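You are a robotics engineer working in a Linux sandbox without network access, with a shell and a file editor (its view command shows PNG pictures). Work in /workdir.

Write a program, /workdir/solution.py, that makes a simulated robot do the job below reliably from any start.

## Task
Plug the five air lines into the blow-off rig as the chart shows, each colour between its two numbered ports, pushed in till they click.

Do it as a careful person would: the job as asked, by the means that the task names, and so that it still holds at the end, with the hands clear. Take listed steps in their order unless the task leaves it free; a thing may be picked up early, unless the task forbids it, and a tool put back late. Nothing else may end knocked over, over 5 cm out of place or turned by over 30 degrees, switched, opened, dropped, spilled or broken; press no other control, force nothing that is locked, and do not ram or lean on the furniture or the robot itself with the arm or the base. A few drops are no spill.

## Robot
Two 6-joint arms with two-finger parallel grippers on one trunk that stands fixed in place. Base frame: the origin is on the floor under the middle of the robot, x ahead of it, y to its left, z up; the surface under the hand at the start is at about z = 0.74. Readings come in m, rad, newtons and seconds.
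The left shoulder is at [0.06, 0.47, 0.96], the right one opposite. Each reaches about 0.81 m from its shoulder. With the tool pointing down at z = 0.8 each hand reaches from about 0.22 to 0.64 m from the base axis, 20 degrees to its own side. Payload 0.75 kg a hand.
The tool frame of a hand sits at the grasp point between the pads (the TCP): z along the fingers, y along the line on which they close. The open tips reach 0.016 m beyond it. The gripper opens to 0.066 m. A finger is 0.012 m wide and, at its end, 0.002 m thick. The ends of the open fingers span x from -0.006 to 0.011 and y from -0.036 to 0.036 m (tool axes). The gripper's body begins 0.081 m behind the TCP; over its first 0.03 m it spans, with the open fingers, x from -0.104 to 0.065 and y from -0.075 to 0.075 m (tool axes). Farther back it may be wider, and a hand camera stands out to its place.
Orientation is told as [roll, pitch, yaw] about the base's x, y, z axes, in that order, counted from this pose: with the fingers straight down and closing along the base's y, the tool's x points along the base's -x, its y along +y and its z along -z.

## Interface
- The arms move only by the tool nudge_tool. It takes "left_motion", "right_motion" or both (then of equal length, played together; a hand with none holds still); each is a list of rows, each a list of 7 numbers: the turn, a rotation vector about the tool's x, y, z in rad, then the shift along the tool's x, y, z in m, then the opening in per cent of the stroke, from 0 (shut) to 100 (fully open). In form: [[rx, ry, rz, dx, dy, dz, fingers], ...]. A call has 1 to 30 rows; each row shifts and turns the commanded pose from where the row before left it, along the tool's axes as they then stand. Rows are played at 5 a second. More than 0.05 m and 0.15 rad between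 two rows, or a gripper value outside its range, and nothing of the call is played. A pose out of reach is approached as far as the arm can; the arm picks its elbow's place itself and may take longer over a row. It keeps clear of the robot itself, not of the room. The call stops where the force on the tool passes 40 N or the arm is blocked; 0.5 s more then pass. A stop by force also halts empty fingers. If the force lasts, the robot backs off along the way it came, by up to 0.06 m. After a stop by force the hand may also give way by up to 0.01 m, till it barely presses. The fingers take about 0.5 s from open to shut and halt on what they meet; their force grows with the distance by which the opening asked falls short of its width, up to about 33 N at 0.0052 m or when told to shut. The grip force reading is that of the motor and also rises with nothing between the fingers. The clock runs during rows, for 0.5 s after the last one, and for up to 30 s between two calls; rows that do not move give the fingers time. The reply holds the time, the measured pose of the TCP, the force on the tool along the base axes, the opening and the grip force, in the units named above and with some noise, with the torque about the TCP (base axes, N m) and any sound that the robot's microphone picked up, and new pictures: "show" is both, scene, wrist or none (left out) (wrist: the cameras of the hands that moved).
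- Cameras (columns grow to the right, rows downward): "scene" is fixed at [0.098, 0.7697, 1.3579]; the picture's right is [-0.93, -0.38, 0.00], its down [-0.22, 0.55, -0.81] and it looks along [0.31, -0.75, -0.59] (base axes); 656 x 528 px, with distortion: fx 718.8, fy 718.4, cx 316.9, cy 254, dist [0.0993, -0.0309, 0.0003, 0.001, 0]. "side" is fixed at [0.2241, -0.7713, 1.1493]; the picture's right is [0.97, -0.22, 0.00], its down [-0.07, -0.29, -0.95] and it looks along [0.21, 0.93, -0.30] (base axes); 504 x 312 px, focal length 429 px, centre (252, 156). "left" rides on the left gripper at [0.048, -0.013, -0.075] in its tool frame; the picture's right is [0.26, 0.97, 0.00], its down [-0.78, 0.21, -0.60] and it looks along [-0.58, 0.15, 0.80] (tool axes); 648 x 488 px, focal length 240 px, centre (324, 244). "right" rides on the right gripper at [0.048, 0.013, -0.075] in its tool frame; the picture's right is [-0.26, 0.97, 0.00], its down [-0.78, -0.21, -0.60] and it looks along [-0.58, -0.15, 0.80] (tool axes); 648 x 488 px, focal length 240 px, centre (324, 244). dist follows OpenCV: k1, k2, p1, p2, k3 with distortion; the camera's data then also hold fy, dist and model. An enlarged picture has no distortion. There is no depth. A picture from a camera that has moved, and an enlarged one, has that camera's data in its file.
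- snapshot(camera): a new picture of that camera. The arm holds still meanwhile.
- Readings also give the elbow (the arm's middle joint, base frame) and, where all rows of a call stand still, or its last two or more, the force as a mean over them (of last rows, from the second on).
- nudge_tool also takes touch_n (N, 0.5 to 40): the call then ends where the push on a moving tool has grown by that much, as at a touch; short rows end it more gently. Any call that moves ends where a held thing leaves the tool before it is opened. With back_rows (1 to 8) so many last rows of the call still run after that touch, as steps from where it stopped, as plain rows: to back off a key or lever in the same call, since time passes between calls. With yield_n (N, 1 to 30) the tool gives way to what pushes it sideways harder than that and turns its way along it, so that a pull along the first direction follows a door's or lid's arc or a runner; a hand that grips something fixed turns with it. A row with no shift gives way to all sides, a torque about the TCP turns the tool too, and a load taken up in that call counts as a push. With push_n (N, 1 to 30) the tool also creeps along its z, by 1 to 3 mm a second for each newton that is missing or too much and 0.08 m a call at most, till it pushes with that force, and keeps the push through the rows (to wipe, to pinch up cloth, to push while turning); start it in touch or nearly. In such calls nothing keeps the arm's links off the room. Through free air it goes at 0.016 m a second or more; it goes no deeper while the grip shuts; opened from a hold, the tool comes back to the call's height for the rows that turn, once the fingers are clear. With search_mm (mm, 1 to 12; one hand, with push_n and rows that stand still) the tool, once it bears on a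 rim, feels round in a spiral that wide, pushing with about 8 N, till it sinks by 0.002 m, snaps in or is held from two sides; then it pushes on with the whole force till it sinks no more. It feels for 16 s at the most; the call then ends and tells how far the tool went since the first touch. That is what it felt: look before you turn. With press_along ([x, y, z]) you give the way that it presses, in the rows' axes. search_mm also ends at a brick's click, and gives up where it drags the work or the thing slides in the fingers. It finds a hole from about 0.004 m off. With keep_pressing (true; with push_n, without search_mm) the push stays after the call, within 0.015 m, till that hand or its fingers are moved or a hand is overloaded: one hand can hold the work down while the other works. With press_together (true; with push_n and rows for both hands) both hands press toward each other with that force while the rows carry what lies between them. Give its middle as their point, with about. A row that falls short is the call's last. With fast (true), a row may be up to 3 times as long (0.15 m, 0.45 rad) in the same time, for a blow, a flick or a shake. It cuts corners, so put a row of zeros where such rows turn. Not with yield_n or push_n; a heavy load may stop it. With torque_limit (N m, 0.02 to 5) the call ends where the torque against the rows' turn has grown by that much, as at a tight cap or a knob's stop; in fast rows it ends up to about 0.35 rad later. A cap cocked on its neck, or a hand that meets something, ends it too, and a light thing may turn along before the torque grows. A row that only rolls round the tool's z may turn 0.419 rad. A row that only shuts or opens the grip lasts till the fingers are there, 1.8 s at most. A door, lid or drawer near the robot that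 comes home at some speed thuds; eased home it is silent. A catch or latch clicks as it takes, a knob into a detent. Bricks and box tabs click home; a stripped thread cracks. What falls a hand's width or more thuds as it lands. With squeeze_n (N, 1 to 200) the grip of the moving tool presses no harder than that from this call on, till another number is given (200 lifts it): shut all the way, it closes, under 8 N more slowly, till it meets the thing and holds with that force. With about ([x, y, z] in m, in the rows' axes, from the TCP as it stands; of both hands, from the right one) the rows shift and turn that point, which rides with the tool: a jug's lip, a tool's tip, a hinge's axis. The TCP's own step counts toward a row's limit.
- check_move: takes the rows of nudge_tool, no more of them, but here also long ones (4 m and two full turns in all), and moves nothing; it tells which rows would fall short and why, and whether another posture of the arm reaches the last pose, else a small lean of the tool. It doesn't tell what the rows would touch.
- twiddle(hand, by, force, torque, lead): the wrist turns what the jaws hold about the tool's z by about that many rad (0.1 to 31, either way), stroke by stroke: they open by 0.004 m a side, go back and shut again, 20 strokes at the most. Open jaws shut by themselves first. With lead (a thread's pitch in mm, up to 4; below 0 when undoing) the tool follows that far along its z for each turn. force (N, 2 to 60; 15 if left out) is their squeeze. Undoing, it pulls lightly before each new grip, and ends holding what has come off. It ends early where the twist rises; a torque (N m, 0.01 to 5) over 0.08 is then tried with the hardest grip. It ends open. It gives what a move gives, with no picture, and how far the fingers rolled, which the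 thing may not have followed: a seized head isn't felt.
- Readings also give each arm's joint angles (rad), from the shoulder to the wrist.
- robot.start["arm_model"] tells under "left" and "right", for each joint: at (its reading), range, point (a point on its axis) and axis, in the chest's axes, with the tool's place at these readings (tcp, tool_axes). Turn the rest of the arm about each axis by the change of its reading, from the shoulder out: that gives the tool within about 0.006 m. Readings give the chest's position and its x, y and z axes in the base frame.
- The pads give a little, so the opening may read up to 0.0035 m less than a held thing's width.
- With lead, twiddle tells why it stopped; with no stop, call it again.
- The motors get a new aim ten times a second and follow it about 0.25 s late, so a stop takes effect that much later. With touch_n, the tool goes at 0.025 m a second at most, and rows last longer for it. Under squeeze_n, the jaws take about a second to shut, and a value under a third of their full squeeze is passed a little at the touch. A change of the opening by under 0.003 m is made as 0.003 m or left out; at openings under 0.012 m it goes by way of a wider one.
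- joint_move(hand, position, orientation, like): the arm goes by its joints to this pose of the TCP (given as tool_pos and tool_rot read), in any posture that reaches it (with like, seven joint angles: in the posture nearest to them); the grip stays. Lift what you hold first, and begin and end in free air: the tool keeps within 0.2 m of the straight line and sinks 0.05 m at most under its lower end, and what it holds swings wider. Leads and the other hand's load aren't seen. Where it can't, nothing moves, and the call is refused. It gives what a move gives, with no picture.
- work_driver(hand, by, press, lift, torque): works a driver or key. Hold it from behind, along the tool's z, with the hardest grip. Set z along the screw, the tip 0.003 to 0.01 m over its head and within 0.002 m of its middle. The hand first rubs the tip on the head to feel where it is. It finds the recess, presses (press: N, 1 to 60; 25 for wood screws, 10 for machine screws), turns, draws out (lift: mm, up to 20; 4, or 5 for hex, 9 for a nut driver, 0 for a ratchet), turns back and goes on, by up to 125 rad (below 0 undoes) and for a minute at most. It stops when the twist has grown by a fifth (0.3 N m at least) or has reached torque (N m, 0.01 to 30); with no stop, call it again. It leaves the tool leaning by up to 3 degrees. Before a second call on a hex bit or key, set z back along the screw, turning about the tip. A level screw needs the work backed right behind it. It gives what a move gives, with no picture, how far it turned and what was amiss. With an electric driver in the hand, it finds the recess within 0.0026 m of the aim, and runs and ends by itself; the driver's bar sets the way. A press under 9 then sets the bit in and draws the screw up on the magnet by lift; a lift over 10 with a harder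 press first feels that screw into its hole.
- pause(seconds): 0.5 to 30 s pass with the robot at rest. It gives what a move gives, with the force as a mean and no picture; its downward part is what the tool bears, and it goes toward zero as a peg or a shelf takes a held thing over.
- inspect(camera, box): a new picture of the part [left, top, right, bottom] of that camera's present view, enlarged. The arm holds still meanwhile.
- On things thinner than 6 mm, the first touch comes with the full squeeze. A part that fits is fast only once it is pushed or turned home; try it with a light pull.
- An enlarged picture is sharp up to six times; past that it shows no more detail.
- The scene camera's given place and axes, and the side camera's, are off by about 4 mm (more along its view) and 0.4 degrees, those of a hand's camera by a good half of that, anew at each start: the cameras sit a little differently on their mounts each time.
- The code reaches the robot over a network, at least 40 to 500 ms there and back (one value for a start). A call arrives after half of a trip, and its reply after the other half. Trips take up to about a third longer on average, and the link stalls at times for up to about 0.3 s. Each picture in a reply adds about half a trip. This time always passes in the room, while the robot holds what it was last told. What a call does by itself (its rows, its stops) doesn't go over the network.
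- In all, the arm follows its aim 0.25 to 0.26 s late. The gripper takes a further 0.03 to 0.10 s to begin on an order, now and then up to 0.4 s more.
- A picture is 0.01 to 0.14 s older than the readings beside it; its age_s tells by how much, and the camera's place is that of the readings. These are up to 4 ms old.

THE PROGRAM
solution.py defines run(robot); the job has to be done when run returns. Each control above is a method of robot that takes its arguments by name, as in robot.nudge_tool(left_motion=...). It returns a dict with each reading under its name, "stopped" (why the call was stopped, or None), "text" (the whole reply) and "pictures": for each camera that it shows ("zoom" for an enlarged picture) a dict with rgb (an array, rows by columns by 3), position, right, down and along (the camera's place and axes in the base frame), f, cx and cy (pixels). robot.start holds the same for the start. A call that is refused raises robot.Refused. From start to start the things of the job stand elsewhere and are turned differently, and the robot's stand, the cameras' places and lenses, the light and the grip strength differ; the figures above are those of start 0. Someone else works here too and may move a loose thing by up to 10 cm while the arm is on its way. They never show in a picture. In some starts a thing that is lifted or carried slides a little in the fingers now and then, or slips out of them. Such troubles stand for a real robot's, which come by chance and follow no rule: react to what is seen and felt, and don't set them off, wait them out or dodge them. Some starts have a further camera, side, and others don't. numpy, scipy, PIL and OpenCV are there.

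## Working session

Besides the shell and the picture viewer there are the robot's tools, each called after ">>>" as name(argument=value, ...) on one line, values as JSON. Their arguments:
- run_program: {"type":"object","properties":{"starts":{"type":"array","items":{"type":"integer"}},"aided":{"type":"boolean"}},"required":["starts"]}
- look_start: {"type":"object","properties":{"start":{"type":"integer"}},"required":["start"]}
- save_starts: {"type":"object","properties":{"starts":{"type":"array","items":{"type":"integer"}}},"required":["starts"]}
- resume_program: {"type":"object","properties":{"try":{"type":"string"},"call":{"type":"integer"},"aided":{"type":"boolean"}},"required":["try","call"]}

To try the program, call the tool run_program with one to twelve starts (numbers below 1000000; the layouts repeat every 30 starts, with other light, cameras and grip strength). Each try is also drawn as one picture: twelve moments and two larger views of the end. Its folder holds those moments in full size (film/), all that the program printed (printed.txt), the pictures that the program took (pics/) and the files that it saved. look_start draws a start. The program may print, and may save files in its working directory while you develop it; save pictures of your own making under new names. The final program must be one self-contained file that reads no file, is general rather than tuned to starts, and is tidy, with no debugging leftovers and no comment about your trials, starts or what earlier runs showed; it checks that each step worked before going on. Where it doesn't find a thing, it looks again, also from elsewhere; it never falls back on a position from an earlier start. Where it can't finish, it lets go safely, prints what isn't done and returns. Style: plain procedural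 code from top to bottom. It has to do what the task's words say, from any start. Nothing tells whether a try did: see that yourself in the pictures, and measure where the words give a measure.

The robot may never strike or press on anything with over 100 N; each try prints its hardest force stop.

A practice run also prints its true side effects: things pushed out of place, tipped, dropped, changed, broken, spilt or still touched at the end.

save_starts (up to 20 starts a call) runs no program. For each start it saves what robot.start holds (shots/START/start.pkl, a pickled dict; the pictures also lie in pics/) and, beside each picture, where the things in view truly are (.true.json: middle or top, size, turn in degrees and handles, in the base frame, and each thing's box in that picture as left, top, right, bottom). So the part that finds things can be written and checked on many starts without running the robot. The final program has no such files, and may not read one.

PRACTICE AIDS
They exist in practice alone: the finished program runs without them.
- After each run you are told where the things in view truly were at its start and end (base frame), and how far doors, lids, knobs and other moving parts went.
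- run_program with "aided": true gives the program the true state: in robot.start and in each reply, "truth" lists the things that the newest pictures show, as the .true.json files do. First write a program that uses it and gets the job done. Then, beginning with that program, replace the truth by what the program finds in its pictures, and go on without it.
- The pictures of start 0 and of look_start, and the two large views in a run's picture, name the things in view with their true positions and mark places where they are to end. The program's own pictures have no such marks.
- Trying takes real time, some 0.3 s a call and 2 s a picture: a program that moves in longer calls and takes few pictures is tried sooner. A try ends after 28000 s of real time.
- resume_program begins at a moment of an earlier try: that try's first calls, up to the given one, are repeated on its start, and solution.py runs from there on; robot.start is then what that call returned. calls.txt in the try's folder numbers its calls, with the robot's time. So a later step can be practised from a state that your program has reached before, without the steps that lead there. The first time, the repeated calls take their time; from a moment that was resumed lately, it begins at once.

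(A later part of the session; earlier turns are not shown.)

```bash
cd /workdir; cat src/c_fit.py src/d_rig.py src/e_plug.py
```

```text
# ---------------------------------------------------------------- fitting edges to pictures

def project(picture, points):
    """Pixels of points given in the camera's frame."""
    flat = points[..., :2] / np.maximum(points[..., 2:], 1e-3)
    if "dist" in picture:
        radius = np.minimum((flat ** 2).sum(-1, keepdims=True), 1)
        flat = flat * (1 + picture["dist"][0] * radius + picture["dist"][1] * radius ** 2)
    return flat * [picture["f"], picture.get("fy", picture["f"])] + [picture["cx"], picture["cy"]]


def sample(image, pixels):
    """The image's values at the pixels; nan outside of it."""
    grid = pixels.reshape(-1, pixels.shape[-2], 2).astype(np.float32)
    parts = [cv2.remap(image, grid[first:first + 30000], None, cv2.INTER_LINEAR,
                       borderMode=cv2.BORDER_CONSTANT, borderValue=(np.nan,) * 4)
             for first in range(0, len(grid), 30000)]
    return np.concatenate(parts).reshape(*pixels.shape[:-1], -1)


def channels(picture, blur=0.8):
    """Brightness, red less green, green less blue, and a mark on large dark parts (the hands)."""
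    rgb = cv2.GaussianBlur(picture["rgb"].astype(np.float32), (0, 0), blur)
    size = int(picture["f"] / 240 * 4) * 2 + 1
    dark = (cv2.GaussianBlur(rgb.max(2), (0, 0), 1.5) < 58).astype(np.uint8)
    dark = cv2.morphologyEx(dark, cv2.MORPH_OPEN, np.ones((size + 4, size + 4), np.uint8))
    dark = cv2.dilate(dark, np.ones((size, size), np.uint8))
    return np.dstack([rgb.mean(2), rgb[..., 0] - rgb[..., 1], rgb[..., 1] - rgb[..., 2],
                      dark.astype(np.float32)])


def find_edges(image, pixels, normals, rises, reach):
    """How far along its normal each edge lies, and how plainly it shows (0 to 1). rises weighs
    the channels that grow along the normal; without it, any change of colour counts."""
    steps = np.arange(-reach - 1.5, reach + 1.6, 0.5)
    values = sample(image, pixels[:, None] + normals[:, None] * steps[:, None])
    inside = np.isfinite(values).all((1, 2))
    values = np.nan_to_num(values)
    slopes, steps = values[:, 4:, :3] - values[:, :-4, :3], steps[2:-2]
    if rises is None:
        slopes = np.linalg.norm(slopes, axis=2)
    else:
        slopes = np.maximum((slopes * rises[:, None]).sum(2), 0) * (values[:, 2:-2, 3] < 0.5)
    peaks = (slopes[:, 1:-1] >= slopes[:, 2:]) & (slopes[:, 1:-1] >= slopes[:, :-2])
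    merit = np.sqrt(slopes[:, 1:-1]) * peaks * np.exp(-(steps[1:-1] / reach) ** 2)
    best, each = merit.argmax(1) + 1, np.arange(len(pixels))
    before, top, after = (slopes[each, best + side] for side in (-1, 0, 1))
    fine = 0.25 * np.clip((after - before) / np.maximum(2 * top - before - after, 1e-3), -2, 2)
    plain = np.clip((top - 3.5) / 14, 0, 1) * peaks[each, best - 1] * inside
    return steps[best] + fine, plain, inside & (values[:, len(steps) // 2 + 2, 3] < 0.5)


def fit_pose(picture, image, edges, seen, first, expected, doubt, reaches):
    """Refine a pose till a model's edges lie on the picture's.

    edges(pose) gives the model's points, a direction across or along each edge, and the rises;
    seen(pose, points) puts them in the camera's frame. Gives the pose, the doubt that is left and
    how well each edge point agrees (0 to 1, nan where it is out of sight)."""
    now, prior = first, np.linalg.inv(doubt)
    for reach in reaches:
        points, along, across, rises = edges(now)
        pixels = project(picture, seen(now, points))
        normals = unit(project(picture, seen(now, points + along * 1e-4)) - pixels) @ [[0, -1], [1, 0]]
        if rises is not None:
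            inward = project(picture, seen(now, points + across * 1e-4)) - pixels
            normals *= np.sign((inward * normals).sum(1))[:, None]
        offsets, plain, clear = find_edges(image, pixels, normals, rises, reach)
        found, scale = pixels + normals * offsets[:, None], max(0.35 * reach, 0.6)
        rates = np.stack([((project(picture, seen(moved(now, step), points)) - pixels)
                           * normals).sum(1) / 1e-5 for step in np.eye(6) * 1e-5], 1)
        for _ in range(3):
            miss = ((found - project(picture, seen(now, points))) * normals).sum(1)
            weights = plain / (1 + (miss / scale) ** 2) ** 2 / scale ** 2
            sureness = rates.T @ (rates * weights[:, None]) + prior
            pull = rates.T @ (weights * miss) + prior @ change_to(now, expected)
            now = moved(now, np.linalg.solve(sureness, pull))
    agreement = plain * np.exp(-0.5 * (miss / scale) ** 2)
    if rises is not None:
        agreement = np.where(clear, agreement, np.nan)
    return now, np.linalg.inv(sureness), agreement


def from_camera(camera, points):
    return placed(inverse(camera), points)


def spaced(a, b, count):
    return list(np.linspace(a, b, 2 * count + 1)[1::2])


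def spread_of(*sizes):
    return np.diag(np.square(sizes))


# ---------------------------------------------------------------- the rig

def rig_edges():
    """Points on the edges of the rig's face: place, direction along the edge, direction across it
    and what rises that way."""
    brighter, warmer, rows = (1, 0, 0), (0, 1, 1), []

    def frame(middle, half, top, bottom, wide, high):
        corners = [np.array([0, middle + y, z]) for y, z in
                   ((half, top), (-half, top), (-half, bottom), (half, bottom))]
        for index, (inward, count) in enumerate(((-Z, wide), (Y, high), (Z, wide), (-Y, high))):
            for point in spaced(corners[index], corners[(index + 1) % 4], count):
                rows.append((point, np.cross(inward, X), inward, brighter))

    for y in PORT_Y.values():
        for count, radius, sense in ((16, 0.008, -1), (8, 0.0043, 1)):
            for angle in (np.arange(count) + 0.5) * 2 * np.pi / count:
                out = np.array([0, np.cos(angle), np.sin(angle)])
                rows.append(([0.0004, y, 0] + out * radius, np.cross(out, X), out * sense, warmer))
        frame(y, 0.01115, 0.033, 0.0147, 4, 4)
    for first, last, half in NAME_PLATES:
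        frame((PORT_Y[first] + PORT_Y[last]) / 2, half, -0.01775, -0.02835, int(half / 0.0036), 2)
    for point in spaced([0.0017, 0.29, BENCH], [0.0017, -0.29, BENCH], 60):
        rows.append((point, Y, -Z, warmer))
    return [np.array(column, float) for column in zip(*rows)]


RIG_EDGES = rig_edges()


def contrast(picture, image, pairs, rises):
    """For each trial, how many pairs of points (camera frame) straddle an edge as they should."""
    values = sample(image, project(picture, pairs).reshape(len(pairs), -1, 2))
    values = values.reshape(len(pairs), -1, 2, 4)
    rise = ((values[:, :, 0, :3] - values[:, :, 1, :3]) * rises).sum(2)
    return np.nansum(np.clip(rise / 30, -1, 1) * (values[..., 3].sum(2) < 0.1), 1)


def straddling(step):
    points, _, across, rises = (column[::step] for column in RIG_EDGES)
    return np.stack([points + across * 0.002, points - across * 0.002], 1), rises


def search_rig(pictures):
    """The rig's pose in the base frame, roughly, from pictures of the fixed cameras."""
    pairs, rises = straddling(3)
    for middle, half in ((PORT_Y[4], 0.06), ((PORT_Y[6] + PORT_Y[7]) / 2, 0.04)):
        for side in (1, -1):
            for x in np.linspace(0.01, 0.055, 6):
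                edge = np.array([x, middle + side * half, 0.038])
                pairs = np.r_[pairs, [[edge + side * 0.012 * Y, edge - side * 0.012 * Y]]]
                rises = np.r_[rises, [[0, 1, 1]]]
    images = [channels(picture, 1.2) for picture in pictures]
    grid = np.mgrid[0.44:0.68:0.004, -0.2:0.2:0.004, 0:1].reshape(3, -1).T
    grid[:, 2] = BENCH_IN_BASE - BENCH
    trials = []
    for yaw in np.arange(-7.5, 7.6, 1.5):
        points = (pairs @ euler("z", yaw).T)[None] + grid[:, None, None]
        scores = sum(contrast(picture, image, from_camera(camera_pose(picture), points), rises)
                     for picture, image in zip(pictures, images))
        trials.append((scores.max(), yaw, scores.argmax()))
    score, yaw, index = max(trials)
    return pose(grid[index], euler("z", yaw)), score


def search_turn(picture, camera):
    """The turn of a hand camera, within some degrees, that best puts the rig where it is seen."""
    pairs, rises = straddling(2)
    pairs = from_camera(camera, pairs)
    turns = np.radians(np.mgrid[-7:7.1:0.6, -7:7.1:0.6, -6:6.1:1.5].reshape(3, -1).T)
    turns = Rotation.from_rotvec(turns).as_matrix()
    scores = contrast(picture, channels(picture, 1.5), pairs[None] @ turns[:, None], rises)
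    return camera @ pose(turn=turns[scores.argmax()])


def locate_camera(arm, picture, search=False):
    """The camera's true pose from the rig in its picture, which also teaches the arm's errors.
    Also tells whether the rig was seen."""
    expected, rates = expected_camera(arm)
    doubt = rates @ arm["doubt"] @ rates.T + spread_of(*[0.0004] * 3, *[0.0012] * 3)
    zoom = picture["f"] / 240
    reaches = np.array([8, 6, 4, 3, 2, 2] if search else [5, 3.5, 2.5, 2]) * zoom ** 0.6
    first = search_turn(picture, expected) if search else expected
    camera, left, agreement = fit_pose(picture, channels(picture), lambda _: RIG_EDGES, from_camera,
                                       first, expected, doubt, reaches)
    count, change = np.nansum(agreement), change_to(expected, camera)
    share, surprise = count / max(np.isfinite(agreement).sum(), 1), change @ np.linalg.solve(doubt, change)
    trace("rig", arm, picture, camera=camera, count=count, share=share, surprise=surprise, change=change)
    if count < (80 if search else 15) or share < 0.25 or surprise > 60:
        return expected, False
    learn(arm, rates, doubt, change, left + spread_of(*[0.0001] * 3, *[0.0005] * 3))
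    return camera, True


def locate_fingers(arm, picture):
    """Learn how the camera sits on the hand from the outline of the open fingertips."""
    rows = []
    for side, corners in ((-arm["side"], ((5.0, 43.8), (8.0, 34.8), (-2.7, 33.4), (-12.0, 36.8))),
                          (arm["side"], ((5.4, 43.9), (7.7, 34.1), (-1.4, 33.2), (-9.7, 38.8)))):
        corners = np.array([(x, side * y, 16) for x, y in corners]) / 1000
        for a, b in zip(corners, corners[1:]):
            for point in spaced(a, b, 8)[1:-1]:
                out = unit(np.cross(b - a, Z))
                rows.append((point, b - a, out * np.sign(out @ (point - corners.mean(0))), (1, 0, 0)))
    outline = [np.array(column, float) for column in zip(*rows)]
    image = channels(picture)
    image[..., 0], image[..., 3] = 60 * np.log(image[..., 0] + 10), 0
    expected, rates = true_seat(arm), np.eye(39)[33:]
    doubt = rates @ arm["doubt"] @ rates.T + spread_of(*[0.0004] * 3, *[0.001] * 3)
    seat, left, agreement = fit_pose(picture, image, lambda _: outline, from_camera,
                                     expected, expected, doubt, (12, 9, 6, 4, 3, 2))
    trace("fingers", arm, picture, change=change_to(expected, seat), share=np.nanmean(agreement))
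    if np.nanmean(agreement) < 0.5:
        return False
    learn(arm, rates, doubt, change_to(expected, seat), left)
    return True


# ---------------------------------------------------------------- one plug

def behind_hexagon(points, eye):
    """Which points of a plug its own body hides from the eye (all in the plug's frame)."""
    angles = np.radians(np.arange(30, 360, 60))
    faces = np.r_[np.c_[0 * angles, np.cos(angles), np.sin(angles)], [X, -X]]
    limits = np.r_[[PLUG_FLAT] * 6, PLUG_FRONT, -PLUG_BACK] - 0.0002
    rates = (eye - points) @ faces.T
    parts = (limits - points @ faces.T) / np.where(np.abs(rates) < 1e-9, 1e-9, rates)
    return np.where(rates < 0, parts, 0).max(1) < np.where(rates > 0, parts, 1).min(1)


def plug_edges(eye):
    """Points on the edges of a plug that show from the eye, and the direction of each edge."""
    points, along = [], []

    def edge(a, b, count):
        points.extend(np.linspace(0.85 * a + 0.15 * b, 0.15 * a + 0.85 * b, count))
        along.extend([unit(b - a)] * count)

    def corner(x, index):
        angle = index * np.pi / 3
        return np.array([x, PLUG_CORNER * np.cos(angle), PLUG_CORNER * np.sin(angle)])

    facing = [unit(corner(0, k) + corner(0, k + 1)) @ eye > 0.011 for k in range(6)]
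    for k in range(6):
        if facing[k] or facing[k - 1]:
            edge(corner(0, k), corner(PLUG_FRONT, k), 5)
            edge(corner(0, k), corner(PLUG_BACK, k), 6)
        if facing[k]:
            edge(corner(0, k), corner(0, k + 1), 4)
            edge(corner(PLUG_FRONT, k), corner(PLUG_FRONT, k + 1), 4)
        if facing[k] != (eye[0] < PLUG_BOOT):
            edge(corner(PLUG_BACK, k), corner(PLUG_BACK, k + 1), 4)
    up = unit(eye * [0, 1, 1])
    side = np.cross(X, up)
    for sense in (side, -side):
        edge(X * PLUG_FRONT + sense * NIPPLE, X * (PLUG_TIP - 0.003) + sense * NIPPLE, 9)
        edge(X * PLUG_BACK + sense * 0.0041, X * PLUG_BOOT + sense * 0.0031, 3)
    for angle in np.linspace(-0.9, 0.9, 5):
        points.append(X * PLUG_TIP + (up * np.cos(angle) + side * np.sin(angle)) * 0.002)
        along.append(side * np.cos(angle) - up * np.sin(angle))
    points, along = np.array(points), np.array(along)
    shown = ~behind_hexagon(points, eye)
    return points[shown], along[shown], None, None


def fit_plug(picture, image, camera, first, expected, doubt, reaches):
    """Refine a plug's pose; reaches are in mm. Gives the pose and how well it agrees (0 to 1)."""
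    scale = picture["f"] / np.linalg.norm(first[:3, 3] - camera[:3, 3]) / 1000
    plug, _, agreement = fit_pose(
        picture, image, lambda now: plug_edges(from_camera(now, camera[:3, 3])),
        lambda now, points: placed(inverse(camera) @ now, points),
        first, expected, doubt, np.maximum(np.array(reaches) * scale, 1.5))
    return plug, agreement.mean()


def close_look(robot, arm, camera, points, least=150):
    """An enlarged picture from the hand camera of the part that holds these points."""
    lens = arm["lens"]
    pixels = project(lens, from_camera(camera, points))
    height, width = lens["rgb"].shape[:2]
    low, high = pixels.min(0), pixels.max(0)
    size = np.array([width, height]) * min(max(*((high - low) / [width, height]), least / width), 1)
    corner = np.clip((low + high - size) / 2, 0, [width, height] - size)
    box = np.round(np.r_[corner, corner + size]).astype(int).tolist()
    return robot.inspect(camera=arm["hand"], box=box)["pictures"]["zoom"]
```

```bash
cd /workdir; cat src/g_reach.py src/h_hand.py src/trace.py exp3.py
```

```text
# ---------------------------------------------------------------- what each arm can reach

def heading(plug):
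    return np.degrees(np.arctan2(plug[1, 0], plug[0, 0]))


def lying(x, y, yaw):
    return pose([x, y, BENCH + PLUG_FLAT], euler("z", yaw))


def seated(port):
    return pose([HOME_DEPTH - PLUG_TIP, PORT_Y[port], 0])


def grasp_pose(plug, tilt):
    """The tool's pose with the fingertips on the bench beside the coloured hexagon."""
    tool = hand_pose([0, 0, 0], tilt, heading(plug))
    heel = np.r_[placed(plug, X * GRIP_AT)[:2], BENCH + 0.0003]
    return shifted(tool, heel - placed(tool, FINGER_HEEL))


def carrying_pose(held, plug):
    """The tool's pose that gives a held plug this place and axis; the plug's roll is the hand's."""
    axis = held[:3, 0]
    across = unit(Y - axis * axis[1])
    return plug @ inverse(pose(held[:3, 3], np.array([axis, across, np.cross(axis, across)]).T))


def port_pose(held, port, roll, depth=HOME_DEPTH):
    """The tool's pose that puts a held plug's tip so deep into a port."""
    return carrying_pose(held, pose([depth - PLUG_TIP, PORT_Y[port], 0], euler("x", roll)))


def strain(arm, tool):
    """How awkward a pose is: near the shoulder's stop, or with the elbow or the wrist straight."""
    joints = joints_for(arm, tool, EASY_JOINTS)
    if joints is None or joints[1] > arm["range"][1, 1] - 0.035 or joints[4] < 0.2:
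        return np.inf
    return 2 * max(1.2 - joints[2], 0) + 4 * max(0.5 - joints[4], 0)


def best_roll(arm, held, port):
    """The strain and the hand's roll with which an arm best puts a held plug into a port."""
    return min((strain(arm, port_pose(held, port, -arm["side"] * roll)) + (roll / 40) ** 2,
                -arm["side"] * roll) for roll in (0, 15, 30, 40))


def port_strains(arms):
    """For each hand, tilt and port, the strain of plugging in."""
    table = {}
    for tilt in TILTS:
        held = inverse(grasp_pose(lying(0, 0, 0), tilt)) @ lying(0, 0, 0)
        for arm in arms:
            for port in PORT_Y:
                table[arm["hand"], tilt, port] = best_roll(arm, held, port)[0] + (tilt / 15 - 1.3) ** 2
    return table


def direct_way(arms, strains, plug, port):
    """The least strain, arm and tilt with which one hand takes a plug to a port."""
    ways = [(np.inf, None, None)]
    for arm in arms:
        for tilt in TILTS:
            cost = strains[arm["hand"], tilt, port]
            if np.isfinite(cost):
                ways.append((cost + 0.3 * strain(arm, grasp_pose(plug, tilt)), arm, tilt))
    return min(ways, key=lambda way: way[0])


# ---------------------------------------------------------------- looking about

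def snapshot(robot, arm):
    return robot.snapshot(camera=arm["hand"])["pictures"][arm["hand"]]


def across(arm, distance):
    """The y that lies so far to the arm's side of the robot's middle."""
    return arm["base"][1, 3] + arm["side"] * distance


def fly(robot, arm, tool, grip=100):
    """Go to a pose with the hand empty: up and back, across, and down."""
    here = true_tool(arm)
    way = [tool]
    if np.linalg.norm((here - tool)[:2, 3]) > 0.03:
        way = [shifted(end, [min(-0.04 - end[0, 3], 0), 0, max(0.06 - end[2, 3], 0)])
               for end in (here, tool)] + way
    if not travel(robot, arm, way, grip, 0.04):
        raise Trouble("the hand was stopped on its way")


def lookout(arm, distance=0.3, back=0.0):
    return hand_pose([-0.145 - back, across(arm, distance), 0.15], 12)


def calibrate(robot, arm):
    """Learn an arm's errors by looking at the rig from several poses."""
    views = ((-0.12, 0.10, 0.05, 33, 0, -8), (-0.08, 0.03, 0.04, 25, -10, -15),
             (-0.12, 0.16, 0.06, 15, 20, 0), (-0.08, 0.24, 0.04, 22, -15, 0))
    seen, fingers = 0, False
    for x, y, z, tilt, yaw, roll in views * 2:
        view = hand_pose([x, across(arm, y), z], tilt, arm["side"] * yaw, arm["side"] * roll)
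        travel(robot, arm, [view], 100, 0.04)
        picture = snapshot(robot, arm)
        fingers = fingers or locate_fingers(arm, picture)
        seen += locate_camera(arm, picture, search=seen < 2)[1]
        if seen == len(views):
            return
    raise Trouble("the %s hand does not see the rig" % arm["hand"])


# ---------------------------------------------------------------- handling one plug

def plug_box(plug, margin=0.0):
    return placed(plug, [[x, y, z] for x in (-0.028 - margin, 0.03 + margin)
                         for y in (-0.012 - margin, 0.012 + margin) for z in (-0.01, 0.01)])


def look_at_held(robot, arm, held, port=None):
    """Measure how the plug sits in the hand and, before a port, where the hand is."""
    points = plug_box(true_tool(arm) @ held)
    if port:
        points = np.r_[points, [[0, PORT_Y[port] + y, z] for y in (-0.03, 0.03) for z in (-0.04, 0.035)]]
    picture = close_look(robot, arm, true_tool(arm) @ true_seat(arm), points)
    if port:
        locate_camera(arm, picture)
    image, doubt = channels(picture), spread_of(0.004, 0.001, 0.004, 0.02, 0.15, 0.2)
    fits = []
    for slip in (0, 0.003, -0.003, 0.006, -0.006):
        fits.append(fit_plug(picture, image, true_seat(arm), held @ pose(X * slip), held, doubt,
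                             (2.5, 2, 1.5, 1, 0.7, 0.5, 0.4)))
        if fits[-1][1] > 0.58:
            break
    new, score = max(fits, key=lambda fit: fit[1])
    trace("held", arm, picture, camera=true_seat(arm), plug=new, score=score, before=held, port=port)
    say(" held", round(score, 2), mm(change_to(held, new)[:3]), deg(change_to(held, new)[3:]), [(int(e["count"]), round(e["share"], 2), mm(e["change"][:3])) for e in LOG[-2:-1] if e["tag"] == "rig"], "tip", mm(placed(true_tool(arm) @ new, X * PLUG_TIP) - [0, PORT_Y.get(port, 0), 0]), deg((true_tool(arm) @ new)[1:3, 0]))
    return new, score


def pick(robot, arm, colour, plug, tilt):
    """Take a lying plug by its coloured hexagon and lift it. Gives its pose in the hand."""
    fly(robot, arm, shifted(grasp_pose(plug, tilt), [0, 0, 0.04]), 60)
    picture = snapshot(robot, arm)
    camera = locate_camera(arm, picture)[0]
    image = channels(picture)
    fits = [fit_plug(picture, image, camera, shifted(plug, [dx, dy, 0]), plug, spread_of(0.01, 0.01, 0.0015, 0.05, 0.05, 0.1), (2.5, 2, 1.5, 1, 0.7)) for dx in (-0.005, 0, 0.005) for dy in (-0.008, -0.004, 0, 0.004, 0.008)]
    new, score = max(fits, key=lambda f: f[1])
    trace("lying", arm, picture, camera=camera, plug=new, score=score, colour=colour, before=plug)
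    say(" lying", round(score, 2), mm(change_to(plug, new)[:3]), deg(change_to(plug, new)[3:]))
    if score < 0.3:
        raise Trouble("the plug is not where it was seen")
    plug = new
    grasp = grasp_pose(plug, tilt)
    travel(robot, arm, [shifted(grasp, [0, 0, 0.018])], 42)
    glide(robot, arm, FINGER_HEEL, placed(grasp, FINGER_HEEL), 3)
    say(" at grasp", mm(change_to(grasp, true_tool(arm))[:3]), deg(change_to(grasp, true_tool(arm))[3:]), arm["reply"][arm["hand"] + "_wrist_force"])
    held = inverse(true_tool(arm)) @ plug
    held[1, 3] = 0
    width = set_grip(robot, arm, 0)
    say(" width", width, arm["reply"][arm["hand"] + "_grip_force"])
    if not 0.0105 < width < 0.0175:
        raise Trouble("the fingers missed the plug")
    if not travel(robot, arm, [shifted(true_tool(arm), [0, 0, 0.06])]):
        raise Trouble("the plug slipped while it was lifted")
    held, score = look_at_held(robot, arm, held)
    if score < 0.3:
        raise Trouble("the plug sits badly in the hand")
    return held


def let_go(robot, arm):
    """Ease off, open the fingers a little and draw them out along their length."""
    easy = arm["joints"] + (LEAD_UP + LEAD_DOWN) / 2
    send(robot, arm, line_between(forward(arm, arm["aim"])[0], forward(arm, easy)[0], 0.015))
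    set_grip(robot, arm, 45)
    tool = true_tool(arm)
    travel(robot, arm, [shifted(tool, -0.02 * tool[:3, 2]), shifted(tool, 0.025 * Z - 0.03 * tool[:3, 2])])


def lay_down(robot, arm, held, spot):
    tool = carrying_pose(held, spot)
    tool = shifted(tool, Z * max(BENCH + 0.001 - placed(tool, FINGER_HEEL)[2], 0.001))
    if not travel(robot, arm, [shifted(tool, 0.06 * Z), shifted(tool, 0.015 * Z)]):
        raise Trouble("the plug slipped while it was carried")
    glide(robot, arm, FINGER_HEEL, placed(tool, FINGER_HEEL), 2)
    let_go(robot, arm)


def tip_offset(arm, held, port):
    """Where the plug's tip is from the middle of the port's mouth."""
    return placed(true_tool(arm) @ held, X * PLUG_TIP) - [0, PORT_Y[port], 0]


def line_up(robot, arm, held, port):
    """Bring the tip just before the port, looking on the way. Gives the plug's pose in the hand."""
    cost, roll = best_roll(arm, held, port)
    if not np.isfinite(cost):
        raise Trouble("the port is out of reach as the plug sits")
    way = [shifted(port_pose(held, port, roll, -0.05), 0.025 * Z), port_pose(held, port, roll, -0.022)]
    if not travel(robot, arm, way, onward=X):
        raise Trouble("the plug slipped while it was carried")
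    say(" roll", roll, round(cost, 2), np.round(arm["joints"], 2).tolist())
    for depth, steps in ((-0.01, 2), (-0.003, 2)):
        held, score = look_at_held(robot, arm, held, port)
        if not glide(robot, arm, placed(held, X * PLUG_TIP), np.array([depth, PORT_Y[port], 0]), steps):
            raise Trouble("the plug slipped before the port")
    return look_at_held(robot, arm, held, port)[0]


def nudge(robot, arm, shift, force):
    """Change the aim by what the soft joints need for a shift and a force along the rig's axes."""
    turn, rates = arm["base"][:3, :3].T, forward(arm, arm["joints"])[1]
    change = np.linalg.solve(rates, np.r_[turn @ shift, 0, 0, 0]) + rates[:3].T @ turn @ force / STIFFNESS
    way = line_between(forward(arm, arm["aim"])[0], forward(arm, arm["aim"] + change)[0], 0.04)
    return send(robot, arm, way, rest=2, loaded=True)


def push_home(robot, arm, held, port):
    """Push the plug straight in, a little harder each time. Tells whether it clicked."""
    def show(tag):
        r, h = arm["reply"], arm["hand"]
        say("  ", tag, mm(tip_offset(arm, held, port)), deg((true_tool(arm) @ held)[1:3, 0]), r.get(h + "_mean force"), r[h + "_moment"], mm(arm["aim"] - arm["joints"]), (r["stopped"] or "")[:70], [l for l in r["text"].split("\n") if l.startswith("heard")])
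    show("start")
    for depth in (0.001, 0.004):
        miss = X * depth - tip_offset(arm, held, port)
        slide(robot, arm, miss * [1, 0.7, 0.7], loaded=True, rest=2)
        show("in")
    for step in range(14):
        aside = tip_offset(arm, held, port) * [0, 1, 1]
        moving = nudge(robot, arm, 0.0007 * X - 0.7 * aside, 2.5 * X - 800 * aside)
        show(step)
        if "snap" in arm["reply"]["text"]:
            return True
        if not moving:
            break
    return False

import pickle, time
np.set_printoptions(precision=4, suppress=True, linewidth=170)
LOG = []
def trace(tag, arm=None, picture=None, **info):
    if picture is not None:
        picture = {k: v for k, v in picture.items() if k != "rgb"} | {"png": cv2.imencode(".png", picture["rgb"])[1] if not LOG or not any(e["picture"] is not None and e["picture"].get("id") is picture["rgb"] for e in LOG[-8:]) else None, "id": picture["rgb"]}
    if arm is not None:
        arm = {k: (v.copy() if isinstance(v, np.ndarray) else v) for k, v in arm.items() if k not in ("lens", "reply")} | {"text": arm["reply"]["text"], "time": arm["reply"].get("time")}
        if tag == "send": arm = {k: arm[k] for k in ("hand", "joints", "aim", "text", "time", "grip")}
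    LOG.append(dict(tag=tag, arm=arm, picture=picture, **info))
    for e in LOG[-10:-9]:
        if e["picture"]: e["picture"].pop("id", None)
def dump():
    for e in LOG:
        if e["picture"]: e["picture"].pop("id", None)
    pickle.dump(LOG, open("log.pkl", "wb"))
def mm(v): return np.round(np.array(v) * 1000, 1).tolist()
def deg(v): return np.round(np.degrees(v), 1).tolist()
SAID = []
def say(*a): SAID.append(" ".join(map(str, a))); trace("say", text=SAID[-1])

def survey(robot, arms, last, rig):
    found = {}
    for arm in sorted(arms, key=lambda a: a is not last):
        for distance in ((0.04, 0.3) if arm is last else (None,)):
            if distance: fly(robot, arm, lookout(arm, distance))
            reply = robot.snapshot(camera=arm["hand"]); picture = reply["pictures"][arm["hand"]]
            camera, ok = locate_camera(arm, picture)
            trace("survey", arm, picture, camera=camera, truth=reply["truth"], ok=ok, rig=rig)
            for t in reply["truth"]:
                if t["name"].endswith("plug"): found[tuple(np.round(t["centre"], 2))] = t
    plugs = []
    for t in found.values():
        plug = inverse(rig) @ pose(t["centre"], euler("z", t["yaw"] - 90)) @ pose(-0.0015 * X)
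        if plug[2, 3] < -0.015 and all(np.linalg.norm((plug - p)[:3, 3]) > 0.008 for _, p in plugs):
            plugs.append((t["name"].split()[0], lying(*plug[:2, 3], heading(plug))))
    return plugs

def clearance(spot, others, done):
    points = placed(spot, np.outer(np.linspace(-0.025, 0.025, 5), X))[:, :2]
    things = [placed(p, np.outer(np.linspace(-0.14, 0.025, 18), X))[:, :2] for p in others] + [np.c_[np.linspace(-0.18, 0, 18), [PORT_Y[k]] * 18] for k in done]
    return min([np.linalg.norm(points[:, None] - t, axis=2).min() for t in things] + [0.05])

def relay(arms, strains, plug, port, others, done):
    best = (np.inf,)
    for arm in arms:
        for tilt in (20, 25, 15, 30, 10):
            first = strain(arm, grasp_pose(plug, tilt))
            if not np.isfinite(first): continue
            other = [a for a in arms if a is not arm]
            spots = [lying(x - rig_x, arm["base"][1, 3] + y, yaw) for rig_x in [-arm["base"][0, 3]] for x in (0.37, 0.40, 0.43) for y in (-0.06, -0.03, 0, 0.03, 0.06) for yaw in (-20, 0, 20) if x - rig_x < -0.06]
            spots = sorted(((40 * max(0.035 - clearance(s, others, done), 0) + 3 * np.linalg.norm((s - plug)[:2, 3]) + abs(heading(s) - 10 * arm["side"] * -1) / 100, i, s) for i, s in enumerate(spots)))
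            for c, _, spot in spots:
                if c > best[0]: break
                c += 0.3 * (first + strain(arm, grasp_pose(spot, tilt)))
                if c < best[0]:
                    c += direct_way(other, strains, spot, port)[0]
                    if c < best[0]: best = (c, arm, tilt, spot)
            break
    return best

def choose(arms, strains, plugs, done):
    options = []
    for colour, plug in plugs:
        ports = [k for k in CHART[colour] if k not in done]
        mates = [p for c, p in plugs if c == colour and p is not plug]
        for port in ports:
            cost, arm, tilt = direct_way(arms, strains, plug, port)
            others = [p for c, p in plugs if p is not plug]
            lane = sum(np.clip((0.035 - abs(p[1, 3] - PORT_Y[port])) / 0.015, 0, 1) for p in others)
            extra = 1.5 * lane
            if mates and len(ports) == 2:
                side = from_camera(plug, mates[0][:3, 3])[1] < 0
                extra += 6 * abs(plug[1, 3] - PORT_Y[port]) + 2 * (side != (port == min(ports)))
            options.append([min(cost, 3.5) + extra, cost, colour, plug, port, arm, tilt, others])
    _, cost, colour, plug, port, arm, tilt, others = min(options, key=lambda o: o[0])
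    if cost > 3.5:
        way = relay(arms, strains, plug, port, others, done)
        if way[0] + 2 < cost: return colour, plug, port, way[1], way[2], way[3]
    return colour, plug, port, arm, tilt, None

def job(robot):
    start = robot.start
    arms = [new_arm(start, h) for h in ("left", "right")]
    rig, score = search_rig([start["pictures"][c] for c in ("scene", "side") if c in start["pictures"]])
    say(rig[:3, 3], score)
    for arm in arms: arm["base"] = inverse(rig); take_readings(arm, start); arm["aim"] = arm["joints"]
    for arm in arms: fly(robot, arm, lookout(arm))
    for arm in arms:
        calibrate(robot, arm); fly(robot, arm, lookout(arm))
    strains = port_strains(arms)
    done, last = set(), arms[1]
    for turn in range(18):
        plugs = survey(robot, arms, last, rig)
        if len(done) == 10 or not plugs: break
        colour, plug, port, arm, tilt, spot = choose(arms, strains, plugs, done)
        if arm is None: say("no way", colour, port); break
        say("==", turn, colour, port, arm["hand"], tilt, mm(plug[:2, 3]), int(heading(plug)), "relay to %s" % (mm(spot[:2, 3]) + [int(heading(spot))]) if spot is not None else "", "t", arm["reply"]["time"])
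        last = arm
        try:
            held = pick(robot, arm, colour, plug, tilt)
            if spot is not None:
                lay_down(robot, arm, held, spot); continue
            held = line_up(robot, arm, held, port)
            clicked = push_home(robot, arm, held, port)
            look_at_held(robot, arm, held, port)
            let_go(robot, arm); done.add(port)
            say("RESULT", port, arm["hand"], clicked)
        except Trouble as trouble:
            say("TROUBLE", trouble)
            let_go(robot, arm)

def run(robot):
    try: job(robot)
    finally:
        dump()
        open("say.txt", "w").write("\n".join(SAID))
        print("\n".join(l for l in SAID if l.startswith(("TROUBLE", "no way")) or l.endswith("False")))
```

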